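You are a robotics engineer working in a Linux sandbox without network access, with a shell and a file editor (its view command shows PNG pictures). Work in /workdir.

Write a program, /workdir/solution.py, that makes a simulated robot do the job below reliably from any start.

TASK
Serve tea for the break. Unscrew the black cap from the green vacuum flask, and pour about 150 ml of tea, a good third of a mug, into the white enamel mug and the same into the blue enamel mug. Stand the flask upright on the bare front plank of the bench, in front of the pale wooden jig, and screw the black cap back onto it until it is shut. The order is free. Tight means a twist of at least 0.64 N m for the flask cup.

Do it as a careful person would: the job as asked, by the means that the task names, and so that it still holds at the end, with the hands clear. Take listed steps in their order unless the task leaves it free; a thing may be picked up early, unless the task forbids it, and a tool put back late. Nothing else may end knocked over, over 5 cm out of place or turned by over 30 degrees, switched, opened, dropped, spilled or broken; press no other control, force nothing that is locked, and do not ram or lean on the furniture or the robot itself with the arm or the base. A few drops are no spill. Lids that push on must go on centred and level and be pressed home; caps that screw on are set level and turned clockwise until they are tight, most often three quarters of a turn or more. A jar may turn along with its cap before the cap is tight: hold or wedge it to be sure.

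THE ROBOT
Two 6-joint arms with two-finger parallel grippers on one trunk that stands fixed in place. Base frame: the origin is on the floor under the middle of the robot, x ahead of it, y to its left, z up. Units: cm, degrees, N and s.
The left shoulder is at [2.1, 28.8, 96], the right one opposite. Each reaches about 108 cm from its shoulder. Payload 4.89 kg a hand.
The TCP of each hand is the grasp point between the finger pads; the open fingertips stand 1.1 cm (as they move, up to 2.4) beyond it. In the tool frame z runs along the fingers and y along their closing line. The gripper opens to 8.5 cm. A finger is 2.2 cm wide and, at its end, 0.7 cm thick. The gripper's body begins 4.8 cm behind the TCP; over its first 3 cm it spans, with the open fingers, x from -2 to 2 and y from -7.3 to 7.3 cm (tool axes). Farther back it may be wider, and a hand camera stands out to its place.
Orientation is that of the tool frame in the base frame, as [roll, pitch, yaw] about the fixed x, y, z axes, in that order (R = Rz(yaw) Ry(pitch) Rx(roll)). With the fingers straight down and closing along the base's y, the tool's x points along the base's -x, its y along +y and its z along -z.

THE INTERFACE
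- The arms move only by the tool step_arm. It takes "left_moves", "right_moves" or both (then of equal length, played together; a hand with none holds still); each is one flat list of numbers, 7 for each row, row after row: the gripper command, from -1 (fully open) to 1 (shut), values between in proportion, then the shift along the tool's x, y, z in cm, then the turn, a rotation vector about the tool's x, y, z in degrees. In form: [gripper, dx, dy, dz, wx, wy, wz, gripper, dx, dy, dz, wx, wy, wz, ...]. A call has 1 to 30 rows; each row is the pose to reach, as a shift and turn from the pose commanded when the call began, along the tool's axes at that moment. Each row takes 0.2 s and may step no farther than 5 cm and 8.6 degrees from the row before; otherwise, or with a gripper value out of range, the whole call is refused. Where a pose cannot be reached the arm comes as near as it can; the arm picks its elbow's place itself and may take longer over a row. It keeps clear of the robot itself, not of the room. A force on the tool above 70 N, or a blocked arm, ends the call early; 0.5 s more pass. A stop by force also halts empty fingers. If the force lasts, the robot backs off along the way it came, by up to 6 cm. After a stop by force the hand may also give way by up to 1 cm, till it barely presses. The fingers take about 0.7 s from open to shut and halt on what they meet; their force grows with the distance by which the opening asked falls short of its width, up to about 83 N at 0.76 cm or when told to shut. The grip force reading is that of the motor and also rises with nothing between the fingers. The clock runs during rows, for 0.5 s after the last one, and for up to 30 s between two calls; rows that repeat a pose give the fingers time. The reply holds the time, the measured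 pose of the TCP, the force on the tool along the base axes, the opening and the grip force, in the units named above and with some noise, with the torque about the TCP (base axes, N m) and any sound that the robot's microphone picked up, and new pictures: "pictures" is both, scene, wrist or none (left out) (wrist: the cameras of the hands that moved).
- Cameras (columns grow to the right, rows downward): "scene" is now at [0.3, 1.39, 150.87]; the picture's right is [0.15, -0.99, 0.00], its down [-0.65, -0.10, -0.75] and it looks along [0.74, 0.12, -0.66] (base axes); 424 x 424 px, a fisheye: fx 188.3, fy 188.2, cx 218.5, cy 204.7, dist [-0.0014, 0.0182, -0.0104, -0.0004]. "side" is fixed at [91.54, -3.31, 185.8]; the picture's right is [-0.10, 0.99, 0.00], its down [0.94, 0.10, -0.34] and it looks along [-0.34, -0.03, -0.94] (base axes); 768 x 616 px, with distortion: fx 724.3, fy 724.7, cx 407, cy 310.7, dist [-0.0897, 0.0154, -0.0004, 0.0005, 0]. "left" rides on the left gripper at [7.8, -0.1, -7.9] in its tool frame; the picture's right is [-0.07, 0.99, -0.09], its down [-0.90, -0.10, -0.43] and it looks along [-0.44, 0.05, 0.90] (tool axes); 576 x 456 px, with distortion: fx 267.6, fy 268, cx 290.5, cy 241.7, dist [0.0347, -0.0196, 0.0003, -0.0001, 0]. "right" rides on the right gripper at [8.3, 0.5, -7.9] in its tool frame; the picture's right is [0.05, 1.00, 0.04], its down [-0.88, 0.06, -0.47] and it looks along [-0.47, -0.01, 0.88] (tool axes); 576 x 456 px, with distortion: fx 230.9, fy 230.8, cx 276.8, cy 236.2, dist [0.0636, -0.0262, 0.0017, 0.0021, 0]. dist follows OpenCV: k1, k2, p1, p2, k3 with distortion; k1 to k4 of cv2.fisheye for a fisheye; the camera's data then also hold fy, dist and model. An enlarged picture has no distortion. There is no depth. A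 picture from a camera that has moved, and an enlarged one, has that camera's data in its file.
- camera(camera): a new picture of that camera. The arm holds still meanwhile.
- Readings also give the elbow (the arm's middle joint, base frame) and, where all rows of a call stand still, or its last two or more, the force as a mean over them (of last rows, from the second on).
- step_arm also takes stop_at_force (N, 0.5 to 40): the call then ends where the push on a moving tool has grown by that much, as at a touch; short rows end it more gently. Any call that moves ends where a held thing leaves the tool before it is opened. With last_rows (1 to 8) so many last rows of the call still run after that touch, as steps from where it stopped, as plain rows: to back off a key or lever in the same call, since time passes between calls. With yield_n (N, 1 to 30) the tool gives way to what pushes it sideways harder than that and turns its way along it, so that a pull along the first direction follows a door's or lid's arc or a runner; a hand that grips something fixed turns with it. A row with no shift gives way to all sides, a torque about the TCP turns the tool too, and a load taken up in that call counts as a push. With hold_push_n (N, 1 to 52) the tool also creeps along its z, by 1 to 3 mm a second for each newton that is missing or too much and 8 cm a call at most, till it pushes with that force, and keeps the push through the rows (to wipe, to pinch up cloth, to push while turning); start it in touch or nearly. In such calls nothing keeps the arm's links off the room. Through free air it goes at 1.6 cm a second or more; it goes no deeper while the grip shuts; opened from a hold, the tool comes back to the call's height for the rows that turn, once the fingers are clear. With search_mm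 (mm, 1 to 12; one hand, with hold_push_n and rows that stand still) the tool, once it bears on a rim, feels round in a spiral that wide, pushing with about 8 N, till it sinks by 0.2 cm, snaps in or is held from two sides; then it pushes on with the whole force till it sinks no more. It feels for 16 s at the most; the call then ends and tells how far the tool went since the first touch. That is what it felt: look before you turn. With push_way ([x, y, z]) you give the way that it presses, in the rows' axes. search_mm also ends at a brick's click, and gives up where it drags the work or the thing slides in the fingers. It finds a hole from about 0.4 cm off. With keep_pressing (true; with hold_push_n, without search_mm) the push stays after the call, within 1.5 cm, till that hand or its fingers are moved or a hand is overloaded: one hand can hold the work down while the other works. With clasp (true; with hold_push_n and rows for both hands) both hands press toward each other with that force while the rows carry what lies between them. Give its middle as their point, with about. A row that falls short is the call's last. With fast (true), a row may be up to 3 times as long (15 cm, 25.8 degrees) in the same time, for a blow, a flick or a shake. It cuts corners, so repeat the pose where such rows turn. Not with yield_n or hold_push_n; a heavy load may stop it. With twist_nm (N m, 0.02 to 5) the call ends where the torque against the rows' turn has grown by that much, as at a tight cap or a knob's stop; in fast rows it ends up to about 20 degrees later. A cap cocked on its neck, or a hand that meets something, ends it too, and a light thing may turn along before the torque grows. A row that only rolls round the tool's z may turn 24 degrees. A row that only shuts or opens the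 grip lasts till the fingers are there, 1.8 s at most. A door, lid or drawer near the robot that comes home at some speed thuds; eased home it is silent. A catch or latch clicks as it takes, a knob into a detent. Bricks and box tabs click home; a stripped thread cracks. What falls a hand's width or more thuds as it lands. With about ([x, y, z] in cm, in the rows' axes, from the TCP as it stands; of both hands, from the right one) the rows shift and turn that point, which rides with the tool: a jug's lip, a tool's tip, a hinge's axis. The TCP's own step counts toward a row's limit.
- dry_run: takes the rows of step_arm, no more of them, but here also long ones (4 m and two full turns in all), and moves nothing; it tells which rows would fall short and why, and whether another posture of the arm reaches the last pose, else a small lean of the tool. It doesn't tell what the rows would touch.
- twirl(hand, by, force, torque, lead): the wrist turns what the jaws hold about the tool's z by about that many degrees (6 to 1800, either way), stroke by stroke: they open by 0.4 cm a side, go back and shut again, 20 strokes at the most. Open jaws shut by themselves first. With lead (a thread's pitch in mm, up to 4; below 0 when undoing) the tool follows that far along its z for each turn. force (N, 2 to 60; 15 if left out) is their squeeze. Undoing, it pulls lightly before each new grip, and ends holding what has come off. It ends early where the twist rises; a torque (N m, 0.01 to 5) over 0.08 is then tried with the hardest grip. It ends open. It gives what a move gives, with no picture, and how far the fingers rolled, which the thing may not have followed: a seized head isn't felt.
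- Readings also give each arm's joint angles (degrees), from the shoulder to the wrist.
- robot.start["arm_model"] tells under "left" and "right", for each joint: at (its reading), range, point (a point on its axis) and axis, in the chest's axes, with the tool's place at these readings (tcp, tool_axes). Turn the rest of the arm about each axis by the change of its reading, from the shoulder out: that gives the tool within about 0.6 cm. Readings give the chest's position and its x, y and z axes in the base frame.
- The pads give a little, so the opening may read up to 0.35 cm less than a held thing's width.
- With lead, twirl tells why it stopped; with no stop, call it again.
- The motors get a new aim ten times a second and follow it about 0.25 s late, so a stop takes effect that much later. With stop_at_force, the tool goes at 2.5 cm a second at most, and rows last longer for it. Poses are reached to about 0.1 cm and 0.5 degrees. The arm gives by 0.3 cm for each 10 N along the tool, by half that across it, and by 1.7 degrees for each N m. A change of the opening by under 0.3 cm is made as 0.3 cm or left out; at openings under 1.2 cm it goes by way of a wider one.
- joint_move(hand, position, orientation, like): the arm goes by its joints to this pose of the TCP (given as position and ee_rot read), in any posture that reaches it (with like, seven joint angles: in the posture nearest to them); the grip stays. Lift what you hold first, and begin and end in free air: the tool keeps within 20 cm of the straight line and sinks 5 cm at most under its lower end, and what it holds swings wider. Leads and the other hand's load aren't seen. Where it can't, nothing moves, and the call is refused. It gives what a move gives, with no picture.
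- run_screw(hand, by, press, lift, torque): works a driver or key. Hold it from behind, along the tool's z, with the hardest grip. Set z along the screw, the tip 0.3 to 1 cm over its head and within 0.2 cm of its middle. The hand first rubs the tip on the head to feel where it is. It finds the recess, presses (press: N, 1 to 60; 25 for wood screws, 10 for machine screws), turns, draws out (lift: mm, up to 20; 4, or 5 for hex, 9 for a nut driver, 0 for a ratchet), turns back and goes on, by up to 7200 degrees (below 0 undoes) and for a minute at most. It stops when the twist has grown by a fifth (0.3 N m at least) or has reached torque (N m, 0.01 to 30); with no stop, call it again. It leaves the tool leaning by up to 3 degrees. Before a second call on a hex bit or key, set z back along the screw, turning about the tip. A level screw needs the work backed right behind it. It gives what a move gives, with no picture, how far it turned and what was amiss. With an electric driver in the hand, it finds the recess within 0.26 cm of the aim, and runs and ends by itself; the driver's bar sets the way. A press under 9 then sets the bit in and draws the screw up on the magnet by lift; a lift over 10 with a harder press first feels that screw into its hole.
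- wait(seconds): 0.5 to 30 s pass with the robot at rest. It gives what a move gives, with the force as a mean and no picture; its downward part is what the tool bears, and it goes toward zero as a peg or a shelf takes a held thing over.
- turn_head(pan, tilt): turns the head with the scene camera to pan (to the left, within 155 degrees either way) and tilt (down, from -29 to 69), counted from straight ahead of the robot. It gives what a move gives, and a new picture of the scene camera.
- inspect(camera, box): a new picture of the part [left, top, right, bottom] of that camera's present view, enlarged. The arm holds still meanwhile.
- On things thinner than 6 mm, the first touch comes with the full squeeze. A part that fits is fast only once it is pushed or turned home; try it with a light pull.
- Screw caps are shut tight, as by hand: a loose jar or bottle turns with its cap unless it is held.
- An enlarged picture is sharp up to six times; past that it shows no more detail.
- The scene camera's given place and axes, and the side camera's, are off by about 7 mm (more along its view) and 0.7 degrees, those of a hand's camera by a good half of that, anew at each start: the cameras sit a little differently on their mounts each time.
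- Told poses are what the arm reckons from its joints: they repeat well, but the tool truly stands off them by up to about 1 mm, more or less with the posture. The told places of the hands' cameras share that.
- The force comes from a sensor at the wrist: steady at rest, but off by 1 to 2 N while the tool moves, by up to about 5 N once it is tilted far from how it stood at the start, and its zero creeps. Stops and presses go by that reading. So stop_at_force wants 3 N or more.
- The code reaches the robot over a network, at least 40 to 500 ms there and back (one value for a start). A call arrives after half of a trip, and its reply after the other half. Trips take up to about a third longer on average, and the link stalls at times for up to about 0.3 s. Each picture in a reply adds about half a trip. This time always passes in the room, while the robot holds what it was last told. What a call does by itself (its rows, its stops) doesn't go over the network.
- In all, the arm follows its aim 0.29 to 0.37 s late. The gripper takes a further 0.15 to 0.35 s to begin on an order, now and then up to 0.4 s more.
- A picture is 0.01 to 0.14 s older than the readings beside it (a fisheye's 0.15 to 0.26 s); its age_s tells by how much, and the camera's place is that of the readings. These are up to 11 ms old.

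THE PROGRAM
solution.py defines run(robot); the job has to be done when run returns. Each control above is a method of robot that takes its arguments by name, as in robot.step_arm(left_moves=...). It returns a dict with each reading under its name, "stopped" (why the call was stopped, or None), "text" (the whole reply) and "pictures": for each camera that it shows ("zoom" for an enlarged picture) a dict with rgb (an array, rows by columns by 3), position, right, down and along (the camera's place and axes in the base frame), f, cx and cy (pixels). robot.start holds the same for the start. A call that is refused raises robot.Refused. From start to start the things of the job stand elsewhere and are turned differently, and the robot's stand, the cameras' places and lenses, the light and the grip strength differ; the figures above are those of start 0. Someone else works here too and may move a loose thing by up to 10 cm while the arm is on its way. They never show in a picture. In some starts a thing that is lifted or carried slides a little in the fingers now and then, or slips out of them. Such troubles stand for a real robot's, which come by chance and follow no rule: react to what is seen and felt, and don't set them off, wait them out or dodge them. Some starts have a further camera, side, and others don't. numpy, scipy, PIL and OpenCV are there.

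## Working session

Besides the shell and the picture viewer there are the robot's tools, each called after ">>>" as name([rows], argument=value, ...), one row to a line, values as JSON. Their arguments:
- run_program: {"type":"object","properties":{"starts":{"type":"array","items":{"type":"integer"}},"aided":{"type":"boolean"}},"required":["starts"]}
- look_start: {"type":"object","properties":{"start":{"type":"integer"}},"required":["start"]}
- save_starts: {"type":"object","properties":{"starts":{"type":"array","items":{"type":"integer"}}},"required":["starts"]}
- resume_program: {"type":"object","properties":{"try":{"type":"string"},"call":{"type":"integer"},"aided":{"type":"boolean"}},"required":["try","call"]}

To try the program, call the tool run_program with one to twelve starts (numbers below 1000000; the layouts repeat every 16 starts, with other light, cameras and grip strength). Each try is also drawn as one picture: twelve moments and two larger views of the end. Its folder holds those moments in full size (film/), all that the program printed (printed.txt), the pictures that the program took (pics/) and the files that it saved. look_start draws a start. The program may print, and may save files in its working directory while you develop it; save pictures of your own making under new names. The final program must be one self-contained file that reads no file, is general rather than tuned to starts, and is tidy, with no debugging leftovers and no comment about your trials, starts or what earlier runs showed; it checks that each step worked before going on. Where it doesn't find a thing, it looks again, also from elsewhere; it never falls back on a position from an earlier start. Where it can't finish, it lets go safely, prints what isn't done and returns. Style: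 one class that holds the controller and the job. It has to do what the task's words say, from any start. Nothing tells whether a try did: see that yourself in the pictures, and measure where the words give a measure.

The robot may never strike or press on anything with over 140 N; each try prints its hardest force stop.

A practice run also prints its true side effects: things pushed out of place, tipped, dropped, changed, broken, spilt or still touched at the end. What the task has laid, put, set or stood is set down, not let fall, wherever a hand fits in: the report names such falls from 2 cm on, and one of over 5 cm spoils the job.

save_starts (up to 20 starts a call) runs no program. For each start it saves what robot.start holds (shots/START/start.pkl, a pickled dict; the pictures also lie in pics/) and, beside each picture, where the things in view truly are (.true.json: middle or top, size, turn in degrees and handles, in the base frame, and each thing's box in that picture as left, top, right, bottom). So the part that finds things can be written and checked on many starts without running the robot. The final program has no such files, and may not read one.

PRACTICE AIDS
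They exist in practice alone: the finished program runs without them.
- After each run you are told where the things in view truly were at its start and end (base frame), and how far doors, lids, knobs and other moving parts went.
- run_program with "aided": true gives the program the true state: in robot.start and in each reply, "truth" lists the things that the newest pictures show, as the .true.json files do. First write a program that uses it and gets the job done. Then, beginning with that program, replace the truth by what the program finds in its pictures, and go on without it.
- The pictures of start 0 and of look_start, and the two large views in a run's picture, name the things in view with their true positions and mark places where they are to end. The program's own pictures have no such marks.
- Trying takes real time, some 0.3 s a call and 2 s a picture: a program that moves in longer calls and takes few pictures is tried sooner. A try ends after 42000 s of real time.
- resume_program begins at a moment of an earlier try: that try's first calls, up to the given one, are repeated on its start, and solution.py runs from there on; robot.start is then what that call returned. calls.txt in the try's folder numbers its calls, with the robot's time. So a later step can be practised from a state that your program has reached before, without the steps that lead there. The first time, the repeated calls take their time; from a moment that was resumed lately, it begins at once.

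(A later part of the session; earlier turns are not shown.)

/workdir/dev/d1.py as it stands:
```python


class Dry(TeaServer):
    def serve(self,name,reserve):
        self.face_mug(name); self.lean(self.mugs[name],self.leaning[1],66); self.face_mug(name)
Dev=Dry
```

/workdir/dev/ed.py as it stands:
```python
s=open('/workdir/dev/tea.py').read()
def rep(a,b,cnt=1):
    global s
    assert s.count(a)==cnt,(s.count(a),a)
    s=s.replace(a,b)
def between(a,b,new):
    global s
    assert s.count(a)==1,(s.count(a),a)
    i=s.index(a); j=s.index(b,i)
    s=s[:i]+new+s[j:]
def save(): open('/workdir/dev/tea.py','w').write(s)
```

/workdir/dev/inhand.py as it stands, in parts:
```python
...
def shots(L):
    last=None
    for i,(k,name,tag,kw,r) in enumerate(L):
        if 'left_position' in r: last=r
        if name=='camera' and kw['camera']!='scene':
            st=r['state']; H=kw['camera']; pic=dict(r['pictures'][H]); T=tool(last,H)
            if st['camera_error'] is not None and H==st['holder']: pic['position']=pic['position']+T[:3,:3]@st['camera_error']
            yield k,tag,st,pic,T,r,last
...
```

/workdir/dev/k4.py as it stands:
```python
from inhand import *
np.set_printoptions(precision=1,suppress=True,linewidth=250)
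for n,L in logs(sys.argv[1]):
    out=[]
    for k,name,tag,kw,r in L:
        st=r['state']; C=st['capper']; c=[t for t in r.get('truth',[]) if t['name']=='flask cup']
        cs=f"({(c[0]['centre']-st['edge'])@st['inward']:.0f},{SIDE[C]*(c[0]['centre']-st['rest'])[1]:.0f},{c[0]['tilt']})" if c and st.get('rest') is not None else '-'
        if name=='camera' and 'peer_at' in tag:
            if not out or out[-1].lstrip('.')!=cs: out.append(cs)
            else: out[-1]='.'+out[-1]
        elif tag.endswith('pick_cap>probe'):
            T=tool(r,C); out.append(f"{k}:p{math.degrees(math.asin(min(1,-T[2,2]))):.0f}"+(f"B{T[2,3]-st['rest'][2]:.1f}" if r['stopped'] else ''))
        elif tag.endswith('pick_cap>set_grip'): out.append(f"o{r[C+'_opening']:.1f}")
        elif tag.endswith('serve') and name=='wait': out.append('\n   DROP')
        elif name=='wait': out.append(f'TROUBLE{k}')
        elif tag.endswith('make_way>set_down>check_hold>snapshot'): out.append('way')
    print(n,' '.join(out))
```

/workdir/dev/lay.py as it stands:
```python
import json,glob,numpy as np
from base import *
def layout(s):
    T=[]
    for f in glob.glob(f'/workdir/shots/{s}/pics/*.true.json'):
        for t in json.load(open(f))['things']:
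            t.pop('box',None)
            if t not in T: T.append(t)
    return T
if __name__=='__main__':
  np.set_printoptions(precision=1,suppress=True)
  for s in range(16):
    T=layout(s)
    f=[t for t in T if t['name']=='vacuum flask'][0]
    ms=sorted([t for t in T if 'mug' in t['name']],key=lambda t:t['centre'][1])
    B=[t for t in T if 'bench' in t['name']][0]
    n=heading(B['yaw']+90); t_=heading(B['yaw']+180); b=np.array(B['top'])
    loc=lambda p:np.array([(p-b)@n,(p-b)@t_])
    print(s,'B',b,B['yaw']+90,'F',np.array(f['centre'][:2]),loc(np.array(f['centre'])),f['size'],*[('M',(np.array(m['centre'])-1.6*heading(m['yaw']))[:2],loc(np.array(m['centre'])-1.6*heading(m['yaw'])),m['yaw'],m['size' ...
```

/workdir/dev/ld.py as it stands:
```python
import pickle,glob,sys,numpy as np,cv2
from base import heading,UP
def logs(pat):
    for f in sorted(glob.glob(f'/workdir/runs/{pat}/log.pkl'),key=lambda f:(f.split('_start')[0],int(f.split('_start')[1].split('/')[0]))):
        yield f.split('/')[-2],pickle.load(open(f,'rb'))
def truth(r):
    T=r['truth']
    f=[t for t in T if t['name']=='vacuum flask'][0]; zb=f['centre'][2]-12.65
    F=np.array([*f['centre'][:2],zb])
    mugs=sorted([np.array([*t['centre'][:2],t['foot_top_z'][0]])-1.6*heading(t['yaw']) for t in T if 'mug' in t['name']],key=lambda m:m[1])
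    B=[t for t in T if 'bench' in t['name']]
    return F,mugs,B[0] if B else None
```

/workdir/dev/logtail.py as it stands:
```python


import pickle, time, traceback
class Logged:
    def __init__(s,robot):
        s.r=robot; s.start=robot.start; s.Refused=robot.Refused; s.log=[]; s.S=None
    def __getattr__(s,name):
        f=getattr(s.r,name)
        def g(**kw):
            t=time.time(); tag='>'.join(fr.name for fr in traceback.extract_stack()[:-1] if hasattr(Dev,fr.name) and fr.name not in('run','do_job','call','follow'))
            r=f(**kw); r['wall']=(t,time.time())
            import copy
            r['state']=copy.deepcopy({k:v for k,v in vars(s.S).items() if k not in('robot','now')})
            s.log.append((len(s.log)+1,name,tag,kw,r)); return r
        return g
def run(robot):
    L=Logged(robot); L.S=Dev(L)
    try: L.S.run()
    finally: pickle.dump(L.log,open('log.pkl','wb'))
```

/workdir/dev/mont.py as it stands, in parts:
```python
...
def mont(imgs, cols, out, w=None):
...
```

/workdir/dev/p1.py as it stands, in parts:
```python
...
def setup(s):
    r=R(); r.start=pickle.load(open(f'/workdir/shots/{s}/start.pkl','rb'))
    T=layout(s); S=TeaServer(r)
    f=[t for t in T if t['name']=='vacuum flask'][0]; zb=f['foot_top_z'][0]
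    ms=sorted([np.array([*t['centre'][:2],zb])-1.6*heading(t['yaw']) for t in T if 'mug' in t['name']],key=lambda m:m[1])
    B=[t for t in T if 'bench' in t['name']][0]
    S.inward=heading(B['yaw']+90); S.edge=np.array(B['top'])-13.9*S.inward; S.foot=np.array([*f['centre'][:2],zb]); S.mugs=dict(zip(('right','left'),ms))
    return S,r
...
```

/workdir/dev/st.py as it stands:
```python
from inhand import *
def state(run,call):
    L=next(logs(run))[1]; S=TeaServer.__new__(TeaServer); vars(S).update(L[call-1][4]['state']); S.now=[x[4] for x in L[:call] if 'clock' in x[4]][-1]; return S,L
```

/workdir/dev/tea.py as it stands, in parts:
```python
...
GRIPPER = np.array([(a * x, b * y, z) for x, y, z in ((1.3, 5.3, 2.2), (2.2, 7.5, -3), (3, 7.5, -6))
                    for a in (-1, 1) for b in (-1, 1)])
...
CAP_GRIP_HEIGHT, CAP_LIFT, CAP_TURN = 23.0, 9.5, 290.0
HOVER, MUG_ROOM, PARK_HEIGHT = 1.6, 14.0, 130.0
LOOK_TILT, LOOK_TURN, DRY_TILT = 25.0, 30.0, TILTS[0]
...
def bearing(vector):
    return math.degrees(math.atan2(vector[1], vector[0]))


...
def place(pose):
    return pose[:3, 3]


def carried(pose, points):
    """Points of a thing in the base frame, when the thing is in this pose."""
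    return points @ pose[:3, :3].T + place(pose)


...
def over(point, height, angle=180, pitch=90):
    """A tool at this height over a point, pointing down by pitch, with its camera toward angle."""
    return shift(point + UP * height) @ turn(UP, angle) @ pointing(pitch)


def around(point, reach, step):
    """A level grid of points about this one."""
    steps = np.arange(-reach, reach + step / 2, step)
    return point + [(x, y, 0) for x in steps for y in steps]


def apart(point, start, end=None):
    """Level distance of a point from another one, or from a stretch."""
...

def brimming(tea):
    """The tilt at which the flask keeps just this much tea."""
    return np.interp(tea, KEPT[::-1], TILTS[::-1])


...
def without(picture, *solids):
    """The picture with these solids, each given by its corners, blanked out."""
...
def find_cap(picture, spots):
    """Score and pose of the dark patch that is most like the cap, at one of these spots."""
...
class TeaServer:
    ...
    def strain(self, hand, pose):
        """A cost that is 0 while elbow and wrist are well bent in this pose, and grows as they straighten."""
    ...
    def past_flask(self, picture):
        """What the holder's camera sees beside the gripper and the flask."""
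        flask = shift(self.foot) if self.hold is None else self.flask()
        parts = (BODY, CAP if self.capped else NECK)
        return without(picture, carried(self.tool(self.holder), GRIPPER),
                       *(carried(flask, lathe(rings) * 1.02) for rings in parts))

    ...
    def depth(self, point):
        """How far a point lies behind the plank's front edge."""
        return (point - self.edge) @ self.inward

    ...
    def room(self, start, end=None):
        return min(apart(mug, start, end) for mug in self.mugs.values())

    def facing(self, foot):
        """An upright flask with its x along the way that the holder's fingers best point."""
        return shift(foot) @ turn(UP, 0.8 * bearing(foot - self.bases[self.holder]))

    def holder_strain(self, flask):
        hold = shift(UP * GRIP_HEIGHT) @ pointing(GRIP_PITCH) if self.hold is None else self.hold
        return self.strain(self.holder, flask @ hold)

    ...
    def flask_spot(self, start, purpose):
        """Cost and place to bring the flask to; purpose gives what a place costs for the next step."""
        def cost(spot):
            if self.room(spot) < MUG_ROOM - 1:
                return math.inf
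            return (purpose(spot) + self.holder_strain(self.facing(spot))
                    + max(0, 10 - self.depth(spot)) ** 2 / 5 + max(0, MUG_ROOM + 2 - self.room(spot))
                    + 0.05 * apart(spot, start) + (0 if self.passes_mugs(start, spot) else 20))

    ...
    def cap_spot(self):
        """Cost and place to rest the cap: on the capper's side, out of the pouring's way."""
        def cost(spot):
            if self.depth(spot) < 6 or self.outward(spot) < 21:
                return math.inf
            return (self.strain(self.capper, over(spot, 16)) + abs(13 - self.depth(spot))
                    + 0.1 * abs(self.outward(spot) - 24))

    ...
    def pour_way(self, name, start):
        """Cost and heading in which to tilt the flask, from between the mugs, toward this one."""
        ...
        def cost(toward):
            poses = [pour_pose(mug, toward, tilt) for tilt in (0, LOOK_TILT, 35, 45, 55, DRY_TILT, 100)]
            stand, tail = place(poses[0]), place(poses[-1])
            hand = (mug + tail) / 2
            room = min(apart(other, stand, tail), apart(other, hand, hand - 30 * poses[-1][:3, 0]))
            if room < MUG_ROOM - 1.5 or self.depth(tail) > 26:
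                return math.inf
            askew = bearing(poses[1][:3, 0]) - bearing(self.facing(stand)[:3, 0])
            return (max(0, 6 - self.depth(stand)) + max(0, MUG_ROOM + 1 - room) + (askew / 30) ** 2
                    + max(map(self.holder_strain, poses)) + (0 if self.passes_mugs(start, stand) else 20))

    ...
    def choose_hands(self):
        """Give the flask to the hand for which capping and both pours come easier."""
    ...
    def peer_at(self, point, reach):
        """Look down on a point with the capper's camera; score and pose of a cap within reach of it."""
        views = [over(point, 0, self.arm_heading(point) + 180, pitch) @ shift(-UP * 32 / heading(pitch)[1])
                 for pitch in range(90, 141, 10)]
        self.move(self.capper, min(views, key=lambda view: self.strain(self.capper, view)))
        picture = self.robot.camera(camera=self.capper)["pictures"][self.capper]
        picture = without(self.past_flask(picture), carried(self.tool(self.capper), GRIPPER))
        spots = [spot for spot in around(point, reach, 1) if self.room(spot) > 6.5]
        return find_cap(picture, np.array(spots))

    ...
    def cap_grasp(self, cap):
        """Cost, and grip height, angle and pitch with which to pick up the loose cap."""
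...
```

```bash
cd /workdir/dev && cp tea.py tea_v6.py && cat > e1.py <<'E'
from ed import *
rep('''            room = min(apart(other, stand, tail), apart(other, hand, hand - 30 * poses[-1][:3, 0]))
            if room < MUG_ROOM - 1.5 or self.depth(tail) > 26:
                return math.inf
            askew = bearing(poses[1][:3, 0]) - bearing(self.facing(stand)[:3, 0])
            return (max(0, 6 - self.depth(stand)) + max(0, MUG_ROOM + 1 - room) + (askew / 30) ** 2
''','''            room = min(apart(other, stand, tail), apart(other, hand, hand - 30 * poses[-1][:3, 0]) + 1)
            if room < LEAST_ROOM or self.depth(tail) > 26:
                return math.inf
            askew = bearing(poses[1][:3, 0]) - bearing(self.facing(stand)[:3, 0])
            return (max(0, 6 - self.depth(stand)) + crowding(room) + (askew / 30) ** 2
''')
rep('''            if self.room(spot) < MUG_ROOM - 1:
                return math.inf
            return (purpose(spot) + self.holder_strain(self.facing(spot))
                    + max(0, 10 - self.depth(spot)) ** 2 / 5 + max(0, MUG_ROOM + 2 - self.room(spot))
''','''            if self.room(spot) < LEAST_ROOM:
                return math.inf
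            return (purpose(spot) + self.holder_strain(self.facing(spot))
                    + max(0, 10 - self.depth(spot)) ** 2 / 5 + crowding(self.room(spot))
''')
rep('''HOVER, MUG_ROOM, PARK_HEIGHT = 1.6, 14.0, 130.0''','''HOVER, MUG_ROOM, LEAST_ROOM, PARK_HEIGHT = 1.6, 14.0, 11.5, 130.0''')
rep('''def brimming(tea):''','''def crowding(room):
    """The cost of having only this much room to the middle of a mug."""
    return max(0, MUG_ROOM + 2 - room) + 20 * max(0, MUG_ROOM - 1 - room)


def brimming(tea):''')
rep('''self.strain(self.capper, over(spot, 16)) + abs(13''','''self.strain(self.capper, over(spot, 26)) + abs(13''')
rep('''for pitch in range(90, 141, 10)]''','''for pitch in range(105, 146, 10)]''')
save()
E
python e1.py; python p1.py | grep -v capper | cut -c1-72 | paste - - - | sed 's/\[[^]]*\] \[[^]]*\] \[[^\t]*//g' | cut -c1-160
cat > q3.py <<'E'
from p1 import *
rng=np.random.default_rng(0)
for s in range(16):
    out=[]
    for i in range(6):
        S,r=setup(s); d=np.r_[rng.uniform(-3,3,2),0]
        S.edge=S.edge+d; S.foot=S.foot+d
        for m in S.mugs: S.mugs[m]=S.mugs[m]+d+np.r_[rng.uniform(-2,2,2),0]
        try: S.choose_hands()
        except RuntimeError: out.append('X'); continue
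        for m in S.mugs: S.mugs[m]=S.mugs[m]+np.r_[rng.uniform(-1.5,1.5,2),0]
        c,w=S.flask_spot(S.foot,S.for_capping)
        out.append(S.holder[0]+'%.0f/%.0f/%.0f/%.0f'%(c,S.cap_spot()[0],*[S.pour_way(n,w)[0] for n in (S.holder,S.capper)]))
    print(s,*out)
E
python q3.py
```

```text
[[ 0.  0.  0.]	 [ 0.  0.  0.]	 [ 0.  0. -0.]] [180. -85.   0.]
0 left 0.9s work 0.3 [79.4 -8. ] d12 r19.0 cap 0.0 [ 81.3 -58. ]	     left 2.9 78 d6 	     right 0.0 -96 d8 
1 left 0.9s work 15.5 [68.9 10. ] d2 r14.0 cap 0.0 [ 80.6 -26. ]	     left 0.0 57 d7 	     right 0.0 -81 d7 
2 left 1.0s work 5.1 [78.9 -6. ] d6 r15.8 cap 0.0 [ 83.4 -42. ]	     left 0.0 48 d11 	     right 0.0 -87 d15 
3 left 1.0s work 0.6 [77.5 -4. ] d9 r17.7 cap 0.0 [ 81.5 -44. ]	     left 0.0 57 d14 	     right 0.0 -87 d15 
4 right 0.9s work 6.6 [79.2  8. ] d5 r16.4 cap 2.0 [89.5 48. ]	     right 0.0 -63 d9 	     left 0.0 90 d8 
5 left 0.9s work 0.2 [ 81.1 -12. ] d12 r16.6 cap 0.0 [ 86.3 -52. ]	     left 3.4 81 d5 	     right 0.0 -93 d8 
6 right 0.9s work 8.7 [79.  6.] d4 r16.2 cap 0.0 [88.6 44. ]	     right 0.0 -54 d7 	     left 0.0 87 d11 
7 left 1.0s work 3.0 [ 80.4 -10. ] d8 r15.8 cap 0.1 [ 88.4 -44. ]	     left 0.1 66 d7 	     right 11.1 -96 d22 
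8 right 0.9s work 11.6 [81.3 12. ] d4 r13.1 cap 2.0 [89.7 40. ]	     right 1.2 -90 d6 	     left 0.1 90 d17 
9 right 0.9s work 8.2 [75.1  0. ] d4 r16.0 cap 0.0 [88.4 40. ]	     right 0.1 -69 d7 	     left 0.0 87 d6 
10 right 0.8s work 4.1 [81. 10.] d8 r13.3 cap 0.1 [84.1 46. ]	     right 9.6 -54 d-3 	     left 3.8 120 d13 
11 right 0.9s work 19.3 [75.1  0. ] d1 r14.1 cap 1.1 [89. 32.]	     right 1.0 -84 d6 	     left 0.0 81 d11 
12 left 0.9s work 4.1 [75.5  0. ] d6 r16.3 cap 0.0 [ 81.8 -40. ]	     left 0.2 66 d6 	     right 0.0 -87 d6 
13 left 1.0s work 4.2 [77.2 -4. ] d6 r16.9 cap 0.0 [ 89.2 -44. ]	     left 0.1 72 d13 	     right 0.0 -87 d9 
14 right 1.0s work 0.7 [75.7  0. ] d9 r16.1 cap 0.1 [78.5 36. ]	     right 0.0 -60 d10 	     left 0.0 84 d19 
15 left 0.9s work 0.5 [ 79.9 -10. ] d10 r16.2 cap 0.1 [ 81.6 -48. ]	     left 0.1 51 d6 	     right 0.0 -93 d17 
[[ 0.  0.  0.]
 [ 0.  0.  0.]
 [ 0.  0. -0.]] [180. -85.   0.]
0 l0/0/2/0 r17/0/1/0 l0/0/2/0 l0/0/2/0 l0/0/4/0 r18/0/1/0
1 l16/0/0/1 l31/0/0/0 l22/0/0/0 l42/0/0/0 l16/0/0/0 l7/0/0/0
2 l3/0/0/0 l5/0/0/0 l6/0/0/0 l2/0/0/0 l6/0/0/0 l6/0/0/0
3 l2/0/0/0 l0/0/0/0 l0/0/0/0 l0/0/0/0 l1/0/0/0 l2/0/0/0
4 r2/1/0/0 r6/1/0/0 r13/4/0/0 r6/4/0/inf r6/2/0/0 r7/1/0/0
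5 l1/0/2/0 r1/0/1/0 l0/0/3/0 l0/0/5/0 r1/0/2/0 l0/0/6/0
6 r15/1/0/0 r8/0/0/0 r4/0/0/0 r12/1/0/0 r3/0/0/0 r11/2/0/49
7 X l5/0/0/0 l2/0/0/12 l2/0/0/25 l7/1/0/5 l1/0/1/8
8 r15/4/1/33 r13/2/1/20 r12/2/1/0 r6/0/1/1 r10/1/1/13 r12/2/1/23
9 r9/0/0/0 r6/0/0/0 r15/1/0/0 r13/0/0/0 r13/1/0/0 r12/0/0/0
10 r5/0/8/4 r1/0/12/3 r19/0/11/inf r4/0/9/3 r10/0/11/24 r7/0/8/2
11 r19/0/1/1 r20/0/1/0 r31/2/1/0 r23/2/1/0 r23/2/0/0 r23/4/1/0
12 l9/0/1/0 l5/0/0/0 l9/0/1/0 l5/0/1/0 l5/0/1/0 l3/0/0/0
13 l3/1/0/0 l8/2/0/0 l3/0/0/0 l3/0/0/0 l7/0/0/0 l1/0/0/0
14 r0/0/0/0 r2/0/0/0 r1/0/0/0 r1/0/0/0 r1/0/0/0 r1/0/0/0
15 l0/0/0/0 r2/0/0/0 l0/0/0/0 l1/0/0/0 l0/0/0/0 r2/0/0/0
```

```bash
cd /workdir/dev && python k4.py 022_start69; cat ../runs/022_start69/printed.txt; cat mont.py v5.py; python - <<'E'
from inhand import *
n,L=next(logs('022_start69'))
for k,name,tag,kw,r in L:
    if name=='camera' and 'peer' in tag: print(k,[ (t['centre'],t['tilt']) for t in r['truth'] if t['name']=='flask cup'])
n,L=next(logs('022_start79'))
for k,name,tag,kw,r in L:
    if r.get('stopped') and ('limit' in r['stopped'] or max(norm(r['left_force']),norm(r['right_force']))>25): print(k,tag,r['stopped'][:200],r['left_force'],r['right_force'])
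E
```

```text
022_start69 
   DROP ...- way - TROUBLE87
Trouble: the cap is nowhere on the bench.
drop [] False 50; Not done: capping.
import sys, numpy as np, cv2
def mont(imgs, cols, out, w=None):
    if w:
        imgs=[cv2.resize(i,(w,int(i.shape[0]*w/i.shape[1])),interpolation=cv2.INTER_AREA if w<i.shape[1] else cv2.INTER_CUBIC) for i in imgs]
    H=max(i.shape[0] for i in imgs); W=max(i.shape[1] for i in imgs)
    rows=(len(imgs)+cols-1)//cols
    M=np.zeros((rows*H,cols*W,3),np.uint8)
    for k,i in enumerate(imgs):
        M[k//cols*H:k//cols*H+i.shape[0],k%cols*W:k%cols*W+i.shape[1]]=i
    cv2.imwrite(out,M)
if __name__=='__main__':
    out=sys.argv[1]; cols=int(sys.argv[2]); w=int(sys.argv[3])
    ims=[]
    for f in sys.argv[4:]:
        i=cv2.imread(f); cv2.putText(i,f[-28:],(3,14),0,0.45,(0,255,255),1); ims.append(i)
    mont(ims,cols,out,w or None)
from inhand import *
from mont import mont
ims=[]
for a in sys.argv[1:]:
  run,calls=a.split(':')
  for n,L in logs(run):
    for k,tag,st,pic,T,r,last in shots(L):
        if str(k) not in calls.split(','): continue
        im=pic['rgb'][...,::-1].copy(); o=green_outline(pic)
        if o is not None:
            for p in project(pic,pic['position']+np.c_[o,np.ones(len(o))]@camera_axes(pic)): cv2.circle(im,(int(p[0]),int(p[1])),1,(0,0,255),-1)
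        ims.append(im)
mont(ims,min(3,len(ims)),'m1.png',440)
71 []
73 []
75 []
77 []
86 []
192 attempt>serve>attempt>uncap>fetch_cap>pick_cap>set_grip stopped in row 1 (right hand): the force on the tool passed its limit at 70 N (the readings are from after the stop); the commanded pose is now the measured one [-3.0, 2.7, -3.7] [0.0, -0.1, -0.1]
```

```bash
cd /workdir/dev && ls ../runs/022_start69 ../runs/022_start69/film; ls ../runs/022_start69/pics | tail -12; python - <<'E'
from inhand import *
from mont import mont
n,L=next(logs('022_start69'))
ims=[]
for k,name,tag,kw,r in L:
    if name=='camera' and ('peer' in tag or kw['camera']=='scene'): ims.append(r['pictures'][kw['camera']]['rgb'][...,::-1].copy())
mont(ims,3,'m1.png',440)
E
python k4.py 022_start79 | cut -c1-1200
```

```text
../runs/022_start69:
calls.txt
film
film.png
log.pkl
pics
printed.txt
solution.py

../runs/022_start69/film:
00_0s.png
01_7s.png
02_27s.png
03_40s.png
04_55s.png
05_72s.png
06_94s.png
07_115s.png
08_128s.png
09_145s.png
10_175s.png
11_195s.png
104_left.json
104_left.png
107_right.json
107_right.png
111_left.json
111_left.png
114_left.json
114_left.png
117_left.json
117_left.png
120_left.json
120_left.png
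022_start79 TROUBLE85 
   DROP .(7,-29,90) way (7,-29,90) 131:p90 o6.6 .(13,1,90) 143:p90 o6.8 .(13,-0,90) 156:p90 o7.4 .(13,0,90) 167:p90 o6.8 .(13,-0,90) 179:p90 o7.4 .(13,0,90) 191:p90 o6.8 .(12,-1,90) 203:p90 o7.4 .(13,0,90) 214:p90 o6.8 TROUBLE220
```

View /workdir/dev/m1.png

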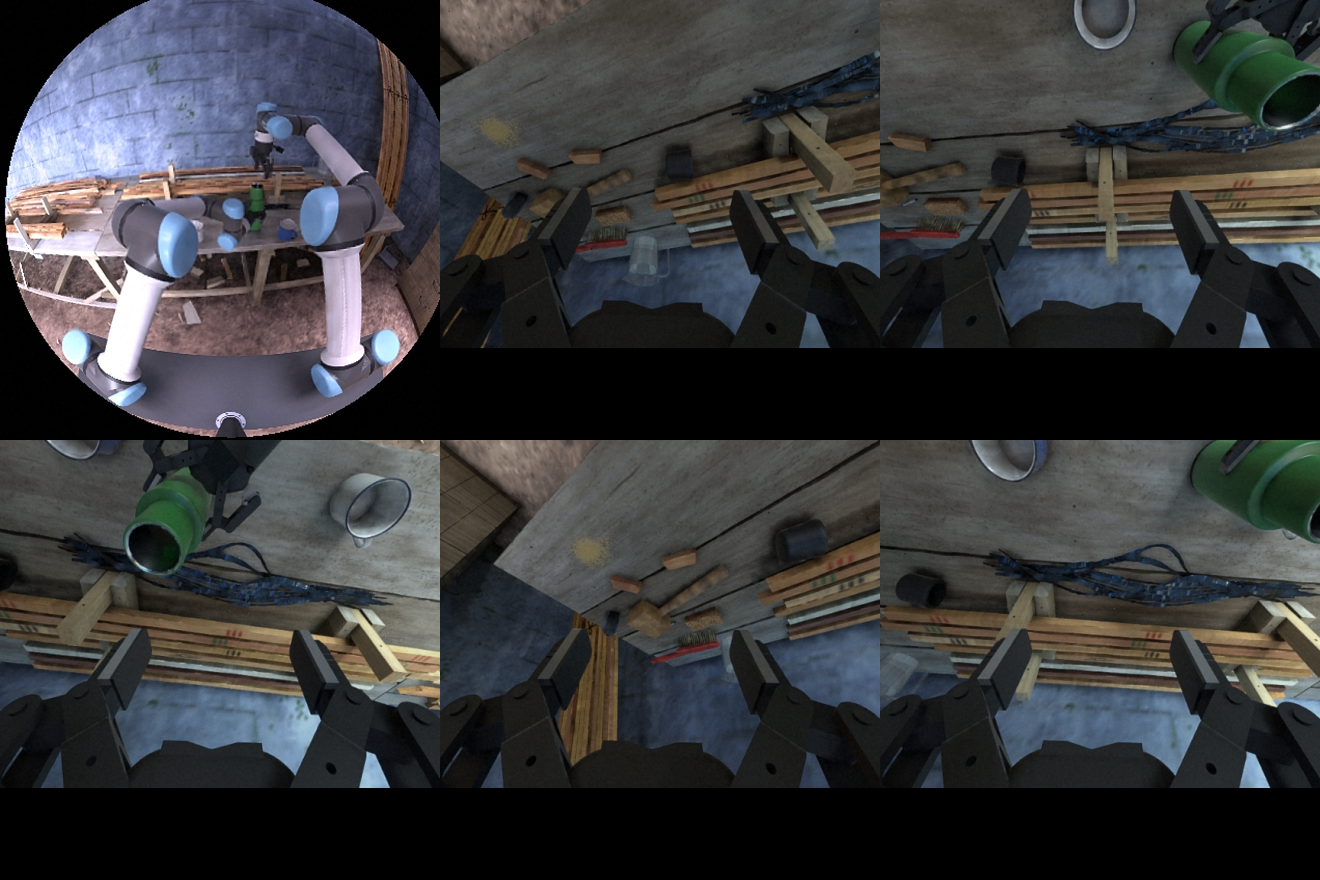

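```bash
cd /workdir/dev && cat > q4.py <<'E'
from st import *
np.set_printoptions(precision=1,suppress=True,linewidth=200)
import time
for n,L in logs(sys.argv[1]):
  out=[]
  for k,tag,st,pic,T,r,last in shots(L):
    if 'peer_at' not in tag: continue
    S=TeaServer.__new__(TeaServer); vars(S).update(st); S.now=last
    aim=place(T)+T[:3,2]*32/-T[2,2]
    if abs(S.depth(aim)-18)>0.4: continue
    aim=aim+S.inward*2
    pic=without(S.past_flask(pic),carried(T,GRIPPER))
    sc,cap=find_cap(pic,np.array([p for p in around(aim,21,1) if S.room(p)>6.5]))
    c=[t for t in r['truth'] if t['name']=='flask cup']
    out.append('%d:%.2f/d%.0f/%s'%(k,sc,S.depth(place(cap)),'%.1f'%apart(place(cap),np.array(c[0]['centre'])) if c else '-'))
    if '69' in n and sc>0.6: print(place(cap),cap[:3,2],S.cap_grasp(cap))
  print(n,*out)
E
python q4.py '022*'
```

```text
022_start65 72:0.90/d7/0.6 83:0.84/d13/0.6 97:0.70/d15/0.4 111:0.83/d15/0.6 138:0.78/d9/0.5 170:0.82/d16/0.5 184:0.76/d14/1.0 198:0.80/d15/0.6 210:0.75/d13/0.7
022_start66 66:0.52/d27/- 68:0.59/d27/- 70:0.50/d25/- 72:0.53/d27/- 81:0.62/d26/-
022_start68 71:0.81/d16/0.7 83:0.84/d13/0.6 110:0.92/d15/0.5 137:0.91/d15/0.8 172:0.41/d36/- 174:0.45/d27/- 176:0.53/d28/- 178:0.37/d13/- 187:0.47/d27/-
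022_start69 71:0.48/d27/- 73:0.47/d26/- 75:0.58/d28/- 77:0.55/d34/- 86:0.48/d28/-
022_start70 64:0.48/d29/- 66:0.59/d30/- 68:0.60/d29/- 79:0.48/d13/- 88:0.71/d29/-
022_start71 70:0.75/d21/0.4 82:0.91/d13/0.3 96:0.84/d15/0.5 110:0.92/d13/0.5 144:0.82/d5/0.5 163:0.86/d13/0.1 177:0.83/d14/0.6 191:0.90/d15/0.7 217:0.45/d29/12.6 228:0.85/d13/0.9 242:0.91/d15/0.7
022_start72 103:0.39/d7/1.1 105:0.44/d28/24.9 124:0.87/d13/0.1 138:0.97/d12/0.3 165:0.40/d29/- 167:0.46/d29/- 169:0.63/d28/- 180:0.33/d8/- 189:0.48/d27/-
022_start74 86:0.96/d6/0.5 97:0.87/d13/0.3 111:0.87/d15/0.2 137:0.81/d19/0.4 149:0.83/d12/0.5 163:0.85/d13/0.3 177:0.90/d14/0.2 203:0.49/d25/17.9 205:0.78/d19/0.4 224:0.81/d14/0.8 238:0.85/d14/0.2 252:0.76/d13/0.6
022_start75 71:0.44/d29/- 73:0.48/d27/- 75:0.51/d28/- 86:0.60/d28/-
022_start76 71:0.93/d9/0.3 83:0.93/d13/0.5 97:0.91/d15/0.7 108:0.91/d16/0.5 119:0.90/d16/0.5 130:0.95/d13/0.4 144:0.87/d14/0.5 170:0.57/d31/25.4 172:0.49/d31/28.1 174:0.43/d28/40.3 176:0.00/d-2/78.4 185:0.93/d8/0.5 197:0.92/d13/0.5 211:0.93/d16/0.5 237:0.93/d14/0.3 248:0.95/d13/0.4 262:0.92/d14/0.4
022_start79 118:0.46/d27/25.2 120:0.92/d8/0.8 139:0.83/d13/0.5 152:0.84/d13/0.4 163:0.84/d14/0.5 175:0.83/d13/0.4 187:0.86/d13/0.7 199:0.88/d12/0.6 210:0.84/d13/0.5
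022_start80 71:0.47/d30/- 73:0.52/d29/- 75:0.58/d30/- 86:0.51/d30/-
```

```bash
cd /workdir/dev && cat tea.py d1.py logtail.py > ../solution.py && python -c "import ast;ast.parse(open('/workdir/solution.py').read())"
```

```text
(no output)
```

>>> run_program(starts=[77,81,82,83,84,85,86,87,88,89,90,91], aided=true)

```text
start 77: the program ran to its end; ended at 255 s after 114 calls; force stops 0; side effects: none; picture: runs/023_start77/film.png
truly, at the start (base frame, cm): vacuum flask middle [83.1, 16.0, 90.0], turned -115.0 degrees; enamel mug middle [82.1, 54.2, 81.3], turned -128.0 degrees; enamel mug middle [81.5, -18.8, 81.3], turned 83.0 degrees; bare bench front top [83.1, 13.1, 77.3], turned -83.0 degrees
truly, at the end (base frame, cm): vacuum flask middle [81.1, -4.0, 90.0], turned -134.0 degrees; enamel mug middle [82.1, 54.2, 81.3], turned -128.0 degrees; enamel mug middle [81.5, -18.8, 81.3], turned 83.0 degrees; bare bench front top [83.1, 13.1, 77.3], turned -83.0 degrees; flask cup middle [81.1, -4.0, 100.5], turned -111.0 degrees; raffia tie middle [97.2, 5.6, 77.7]; raffia tie middle [98.7, 10.8, 77.5]; raffia tie middle [100.3, 5.2, 77.9]; raffia tie middle [100.2, 6.6, 77.6]; raffia tie middle [100.5, 8.5, 77.9]; raffia tie middle [100.5, 10.0, 77.5]; raffia tie middle [101.0, 13.9, 77.5]; raffia tie middle [102.1, 12.0, 77.5]; raffia tie middle [103.3, 8.0, 77.7]; raffia tie middle [103.4, 8.4, 77.5]; red-marked batten middle [110.5, 11.2, 84.4], turned -83.0 degrees
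Tea is served.

start 81: the program ran to its end; ended at 243 s after 106 calls; force stops 0; side effects: none; picture: runs/023_start81/film.png
truly, at the start (base frame, cm): vacuum flask middle [75.4, 17.3, 88.7], turned 18.0 degrees; enamel mug middle [79.8, 37.3, 80.0], turned -176.0 degrees; enamel mug middle [76.1, -3.7, 80.0], turned -84.0 degrees; bare bench front top [80.9, 5.6, 76.0], turned -89.0 degrees; flask cup middle [75.4, 17.3, 99.2], turned 18.0 degrees
truly, at the end (base frame, cm): vacuum flask middle [77.9, 14.0, 88.7], turned -22.0 degrees; enamel mug middle [79.8, 37.3, 80.0], turned -176.0 degrees; enamel mug middle [76.1, -3.7, 80.0], turned -84.0 degrees; bare bench front top [80.9, 5.6, 76.0], turned -89.0 degrees; flask cup middle [77.9, 14.0, 99.2], turned 75.0 degrees; raffia tie middle [92.1, -2.1, 76.3]; raffia tie middle [95.9, 1.9, 76.2]; raffia tie middle [98.9, 4.8, 76.2]; raffia tie middle [97.2, -0.7, 76.5]; raffia tie middle [98.1, 0.9, 76.2]; raffia tie middle [97.2, -1.5, 76.2]; raffia tie middle [99.8, 2.7, 76.2]; raffia tie middle [98.0, -1.2, 76.6]; raffia tie middle [99.5, -0.6, 76.5]; raffia tie middle [100.8, -0.9, 76.2]
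Tea is served.

start 82: the program ran to its end; ended at 205 s after 101 calls; force stops 0; side effects: none; picture: runs/023_start82/film.png
truly, at the start (base frame, cm): vacuum flask middle [83.3, 12.0, 89.5], turned 142.0 degrees; enamel mug middle [93.8, 23.6, 80.9], turned 160.0 degrees; enamel mug middle [90.7, -18.6, 80.9], turned -21.0 degrees; bare bench front top [87.1, -2.6, 76.9], turned -94.0 degrees; flask cup middle [83.3, 12.0, 100.2], turned -139.0 degrees
truly, at the end (base frame, cm): vacuum flask middle [83.7, -1.7, 89.5], turned 119.0 degrees; enamel mug middle [93.8, 23.6, 80.9], turned 160.0 degrees; enamel mug middle [90.7, -18.6, 80.9], turned -21.0 degrees; bare bench front top [87.1, -2.6, 76.9], turned -94.0 degrees; flask cup middle [83.7, -1.7, 100.1], turned 135.0 degrees; raffia tie middle [96.7, -8.0, 77.1]; raffia tie middle [100.7, -6.9, 77.1]; raffia tie middle [102.7, -10.6, 77.4]; raffia tie middle [102.5, -10.8, 77.1]; raffia tie middle [104.8, -4.9, 77.1]; raffia tie middle [103.7, -8.7, 77.1]; raffia tie middle [101.5, -13.9, 77.4]; raffia tie middle [104.5, -9.2, 77.5]; raffia tie middle [105.6, -7.1, 77.1]; raffia tie middle [106.2, -10.8, 77.1]; red-marked batten middle [113.7, -9.3, 84.0], turned -94.0 degrees
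Tea is served.

start 83: the program ran to its end; ended at 239 s after 103 calls; force stops 0; side effects: none; picture: runs/023_start83/film.png
truly, at the start (base frame, cm): vacuum flask middle [73.4, 1.6, 89.7], turned 79.0 degrees; enamel mug middle [89.1, 37.2, 81.1], turned 129.0 degrees; enamel mug middle [85.5, -19.1, 81.1], turned 46.0 degrees; bare bench front top [82.4, -1.0, 77.1], turned -90.0 degrees; flask cup middle [73.4, 1.6, 100.3], turned 125.0 degrees
truly, at the end (base frame, cm): vacuum flask middle [77.9, -6.1, 89.7], turned 76.0 degrees; enamel mug middle [89.1, 37.2, 81.1], turned 129.0 degrees; enamel mug middle [85.5, -19.1, 81.1], turned 46.0 degrees; bare bench front top [82.4, -1.0, 77.1], turned -90.0 degrees; flask cup middle [77.9, -6.1, 100.3], turned -142.0 degrees; raffia tie middle [95.4, -4.6, 77.3]; raffia tie middle [96.6, -8.2, 77.7]; raffia tie middle [96.8, -7.8, 77.5]; raffia tie middle [98.5, -8.4, 77.3]; raffia tie middle [99.0, -7.9, 77.7]; raffia tie middle [99.4, -6.1, 77.3]; raffia tie middle [100.2, -2.2, 77.3]; raffia tie middle [101.1, -4.3, 77.3]; raffia tie middle [100.5, -10.4, 77.6]; raffia tie middle [102.0, -8.0, 77.3]; red-marked batten middle [109.4, -6.0, 84.2], turned -90.0 degrees
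Tea is served.

start 84: the program ran to its end; ended at 300 s after 141 calls; force stops 0; side effects: none; picture: runs/023_start84/film.png
truly, at the start (base frame, cm): vacuum flask middle [79.0, -15.3, 90.4], turned -125.0 degrees; enamel mug middle [80.9, 23.7, 81.8], turned -169.0 degrees; enamel mug middle [84.5, -45.4, 81.8], turned 114.0 degrees; bare bench front top [86.3, -9.8, 77.8], turned -96.0 degrees; flask cup middle [79.0, -15.3, 101.0], turned -125.0 degrees
truly, at the end (base frame, cm): vacuum flask middle [85.4, 8.0, 90.4], turned -129.0 degrees; enamel mug middle [80.9, 23.7, 81.8], turned -169.0 degrees; enamel mug middle [84.5, -45.4, 81.8], turned 114.0 degrees; bare bench front top [86.3, -9.8, 77.8], turned -96.0 degrees; flask cup middle [85.4, 8.0, 101.0], turned -100.0 degrees; raffia tie middle [101.1, -15.4, 78.0]; raffia tie middle [103.9, -12.8, 78.0]; raffia tie middle [102.7, -16.6, 78.0]; raffia tie middle [101.5, -18.9, 78.0]; raffia tie middle [102.1, -18.4, 78.4]; raffia tie middle [101.1, -19.9, 78.2]; raffia tie middle [103.1, -17.7, 78.4]; raffia tie middle [104.6, -15.0, 78.0]; raffia tie middle [104.5, -18.4, 78.3]; raffia tie middle [105.1, -18.8, 78.0]; red-marked batten middle [112.6, -17.6, 84.9], turned -96.0 degrees
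Tea is served.

start 85: the program ran to its end; ended at 237 s after 119 calls; force stops 0; side effects: none; picture: runs/023_start85/film.png
truly, at the start (base frame, cm): vacuum flask middle [83.5, -16.1, 88.9], turned -143.0 degrees; enamel mug middle [76.0, 18.2, 80.2], turned 32.0 degrees; enamel mug middle [75.0, -28.7, 80.2], turned -150.0 degrees; bare bench front top [81.1, 6.1, 76.3], turned -84.0 degrees; flask cup middle [83.5, -16.1, 99.4], turned -143.0 degrees
truly, at the end (base frame, cm): vacuum flask middle [74.9, 0.1, 88.9], turned -166.0 degrees; enamel mug middle [76.0, 18.2, 80.2], turned 32.0 degrees; enamel mug middle [75.0, -28.7, 80.2], turned -150.0 degrees; bare bench front top [81.1, 6.1, 76.3], turned -84.0 degrees; flask cup middle [74.9, 0.1, 99.4], turned -101.0 degrees; raffia tie middle [95.1, -3.1, 76.7]; raffia tie middle [95.3, 0.0, 76.6]; raffia tie middle [96.6, 3.6, 76.5]; raffia tie middle [97.8, 0.3, 76.5]; raffia tie middle [99.0, 0.4, 76.9]; raffia tie middle [98.5, 2.7, 76.5]; raffia tie middle [100.2, 1.2, 76.8]; raffia tie middle [99.0, 6.7, 76.5]; raffia tie middle [100.1, 4.7, 76.5]; raffia tie middle [101.3, 1.1, 76.5]
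Tea is served.

start 86: the program ran to its end; ended at 1791 s after 984 calls; force stops 0; side effects: none; picture: runs/023_start86/film.png
truly, at the start (base frame, cm): vacuum flask middle [88.2, -8.9, 89.4], turned -74.0 degrees; enamel mug middle [87.9, 21.4, 80.8], turned 49.0 degrees; enamel mug middle [90.2, -30.3, 80.8], turned 82.0 degrees; bare bench front top [88.7, -2.9, 76.8], turned -91.0 degrees; flask cup middle [88.2, -8.9, 100.1], turned 44.0 degrees
truly, at the end (base frame, cm): vacuum flask middle [84.8, 3.9, 89.4], turned -8.0 degrees; enamel mug middle [87.9, 21.4, 80.8], turned 49.0 degrees; enamel mug middle [90.2, -30.3, 80.8], turned 82.0 degrees; bare bench front top [88.7, -2.9, 76.8], turned -91.0 degrees; flask cup middle [84.8, 3.9, 100.0], turned -81.0 degrees; raffia tie middle [101.9, -6.0, 77.0]; raffia tie middle [104.4, -9.1, 77.3]; raffia tie middle [104.7, -10.6, 77.0]; raffia tie middle [105.6, -8.3, 77.0]; raffia tie middle [105.9, -9.4, 77.6]; raffia tie middle [106.6, -4.4, 77.0]; raffia tie middle [106.8, -8.4, 77.4]; raffia tie middle [107.4, -6.5, 77.0]; raffia tie middle [107.0, -9.9, 77.3]; raffia tie middle [108.2, -10.2, 77.0]; red-marked batten middle [115.6, -8.4, 83.9], turned -91.0 degrees
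Trouble: the flask could not be brought to the left mug.
Trouble: the flask could not be brought to the left mug.
Trouble: the flask could not be brought to the left mug.
Trouble: the flask could not be brought to the left mug.
Not done: left mug.

start 87: the program ran to its end; ended at 248 s after 103 calls; force stops 0; side effects: none; picture: runs/023_start87/film.png
truly, at the start (base frame, cm): vacuum flask middle [91.5, 12.8, 90.1], turned -71.0 degrees; enamel mug middle [81.6, 44.6, 81.4], turned -73.0 degrees; enamel mug middle [93.1, -19.2, 81.4], turned 56.0 degrees; bare bench front top [85.0, 5.5, 77.4], turned -85.0 degrees
truly, at the end (base frame, cm): vacuum flask middle [79.9, -10.1, 90.1], turned -96.0 degrees; enamel mug middle [81.6, 44.6, 81.4], turned -73.0 degrees; enamel mug middle [93.1, -19.2, 81.4], turned 56.0 degrees; bare bench front top [85.0, 5.5, 77.4], turned -85.0 degrees; flask cup middle [79.9, -10.1, 100.6], turned 46.0 degrees; raffia tie middle [100.4, 3.2, 77.6]; raffia tie middle [101.0, 1.0, 78.1]; raffia tie middle [101.2, -0.8, 78.0]; raffia tie middle [101.3, 1.1, 78.0]; raffia tie middle [101.8, -0.3, 77.6]; raffia tie middle [102.4, 2.1, 77.6]; raffia tie middle [104.0, 0.7, 78.0]; raffia tie middle [102.9, 6.1, 77.6]; raffia tie middle [104.0, 4.1, 77.6]; raffia tie middle [105.3, 0.5, 77.6]
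Tea is served.

start 88: the program ran to its end; ended at 292 s after 145 calls; force stops 0; side effects: none; picture: runs/023_start88/film.png
truly, at the start (base frame, cm): vacuum flask middle [91.7, -16.3, 89.0], turned -91.0 degrees; enamel mug middle [92.4, 16.2, 80.4], turned 156.0 degrees; enamel mug middle [79.7, -48.2, 80.4], turned 171.0 degrees; bare bench front top [90.1, -8.5, 76.4], turned -93.0 degrees
truly, at the end (base frame, cm): vacuum flask middle [86.3, -0.1, 89.0], turned -85.0 degrees; enamel mug middle [92.4, 16.2, 80.4], turned 156.0 degrees; enamel mug middle [79.7, -48.2, 80.4], turned 171.0 degrees; bare bench front top [90.1, -8.5, 76.4], turned -93.0 degrees; flask cup middle [86.3, -0.1, 99.6], turned -1.0 degrees; raffia tie middle [104.7, -13.4, 76.6]; raffia tie middle [104.3, -16.6, 76.8]; raffia tie middle [105.9, -16.7, 76.6]; raffia tie middle [106.4, -16.0, 76.9]; raffia tie middle [106.9, -14.4, 76.6]; raffia tie middle [107.9, -10.5, 76.6]; raffia tie middle [107.3, -16.9, 77.0]; raffia tie middle [108.7, -12.7, 76.6]; raffia tie middle [109.3, -15.0, 77.0]; raffia tie middle [109.4, -16.4, 76.6]; red-marked batten middle [116.9, -14.8, 83.5], turned -93.0 degrees
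Trouble: the left hand was stopped: stopped in row 20 (left hand): the held thing left the tool; the commanded pose is now the measured one.
Tea is served.

start 89: the program ran to its end; ended at 261 s after 106 calls; force stops 0; side effects: none; picture: runs/023_start89/film.png
truly, at the start (base frame, cm): vacuum flask middle [76.2, -13.2, 90.1], turned -101.0 degrees; enamel mug middle [78.8, 14.3, 81.5], turned -65.0 degrees; enamel mug middle [81.5, -49.4, 81.5], turned 5.0 degrees; bare bench front top [83.9, -11.3, 77.5], turned -96.0 degrees; flask cup middle [76.2, -13.2, 100.7], turned -101.0 degrees
truly, at the end (base frame, cm): vacuum flask middle [80.8, -2.0, 90.1], turned -119.0 degrees; enamel mug middle [78.8, 14.3, 81.5], turned -65.0 degrees; enamel mug middle [81.5, -49.4, 81.5], turned 5.0 degrees; bare bench front top [83.9, -11.3, 77.5], turned -96.0 degrees; flask cup middle [80.8, -2.0, 100.7], turned -70.0 degrees; raffia tie middle [95.2, -17.8, 77.9]; raffia tie middle [96.5, -18.7, 77.8]; raffia tie middle [98.3, -17.0, 77.7]; raffia tie middle [99.0, -20.4, 77.7]; raffia tie middle [100.2, -18.2, 77.7]; raffia tie middle [101.5, -14.4, 77.7]; raffia tie middle [100.8, -20.1, 78.1]; raffia tie middle [102.2, -16.6, 77.7]; raffia tie middle [102.4, -21.1, 78.0]; raffia tie middle [102.7, -20.3, 77.7]; red-marked batten middle [110.2, -19.2, 84.6], turned -96.0 degrees
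Tea is served.

start 90: the program ran to its end; ended at 243 s after 101 calls; force stops 0; side effects: none; picture: runs/023_start90/film.png
truly, at the start (base frame, cm): vacuum flask middle [81.4, 6.9, 88.9], turned 174.0 degrees; enamel mug middle [78.9, 24.5, 80.3], turned 70.0 degrees; enamel mug middle [79.0, -6.9, 80.3], turned -76.0 degrees; bare bench front top [87.0, 8.4, 76.3], turned -87.0 degrees; flask cup middle [81.4, 6.9, 99.5], turned -160.0 degrees
truly, at the end (base frame, cm): vacuum flask middle [81.0, 10.0, 88.9], turned 172.0 degrees; enamel mug middle [78.9, 24.5, 80.3], turned 70.0 degrees; enamel mug middle [79.0, -6.9, 80.3], turned -76.0 degrees; bare bench front top [87.0, 8.4, 76.3], turned -87.0 degrees; flask cup middle [81.0, 10.0, 99.5], turned -119.0 degrees; raffia tie middle [98.7, 2.8, 76.7]; raffia tie middle [101.2, 5.0, 76.5]; raffia tie middle [103.6, 1.9, 76.5]; raffia tie middle [103.7, 2.0, 76.9]; raffia tie middle [104.3, 4.3, 76.5]; raffia tie middle [104.7, 3.1, 76.9]; raffia tie middle [104.8, 2.0, 76.8]; raffia tie middle [104.9, 8.3, 76.5]; raffia tie middle [105.9, 6.2, 76.5]; raffia tie middle [107.0, 2.6, 76.5]
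Tea is served.

start 91: the program ran to its end; ended at 257 s after 110 calls; force stops 0; side effects: none; picture: runs/023_start91/film.png
truly, at the start (base frame, cm): vacuum flask middle [89.2, -18.4, 89.4], turned -162.0 degrees; enamel mug middle [87.6, 8.9, 80.8], turned 73.0 degrees; enamel mug middle [78.2, -41.8, 80.8], turned 131.0 degrees; bare bench front top [87.7, -4.5, 76.8], turned -95.0 degrees
truly, at the end (base frame, cm): vacuum flask middle [83.7, -10.2, 89.4], turned -172.0 degrees; enamel mug middle [87.6, 8.9, 80.8], turned 73.0 degrees; enamel mug middle [78.2, -41.8, 80.8], turned 131.0 degrees; bare bench front top [87.7, -4.5, 76.8], turned -95.0 degrees; flask cup middle [83.7, -10.2, 100.0], turned -122.0 degrees; raffia tie middle [99.5, -14.5, 77.3]; raffia tie middle [101.7, -10.1, 77.0]; raffia tie middle [103.1, -13.4, 77.0]; raffia tie middle [104.1, -11.2, 77.0]; raffia tie middle [105.1, -13.1, 77.5]; raffia tie middle [105.3, -12.7, 77.5]; raffia tie middle [105.8, -15.2, 77.2]; raffia tie middle [105.4, -7.4, 77.0]; raffia tie middle [106.1, -9.5, 77.0]; raffia tie middle [106.6, -13.3, 77.0]; red-marked batten middle [114.1, -12.1, 83.9], turned -95.0 degrees
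Tea is served.
```

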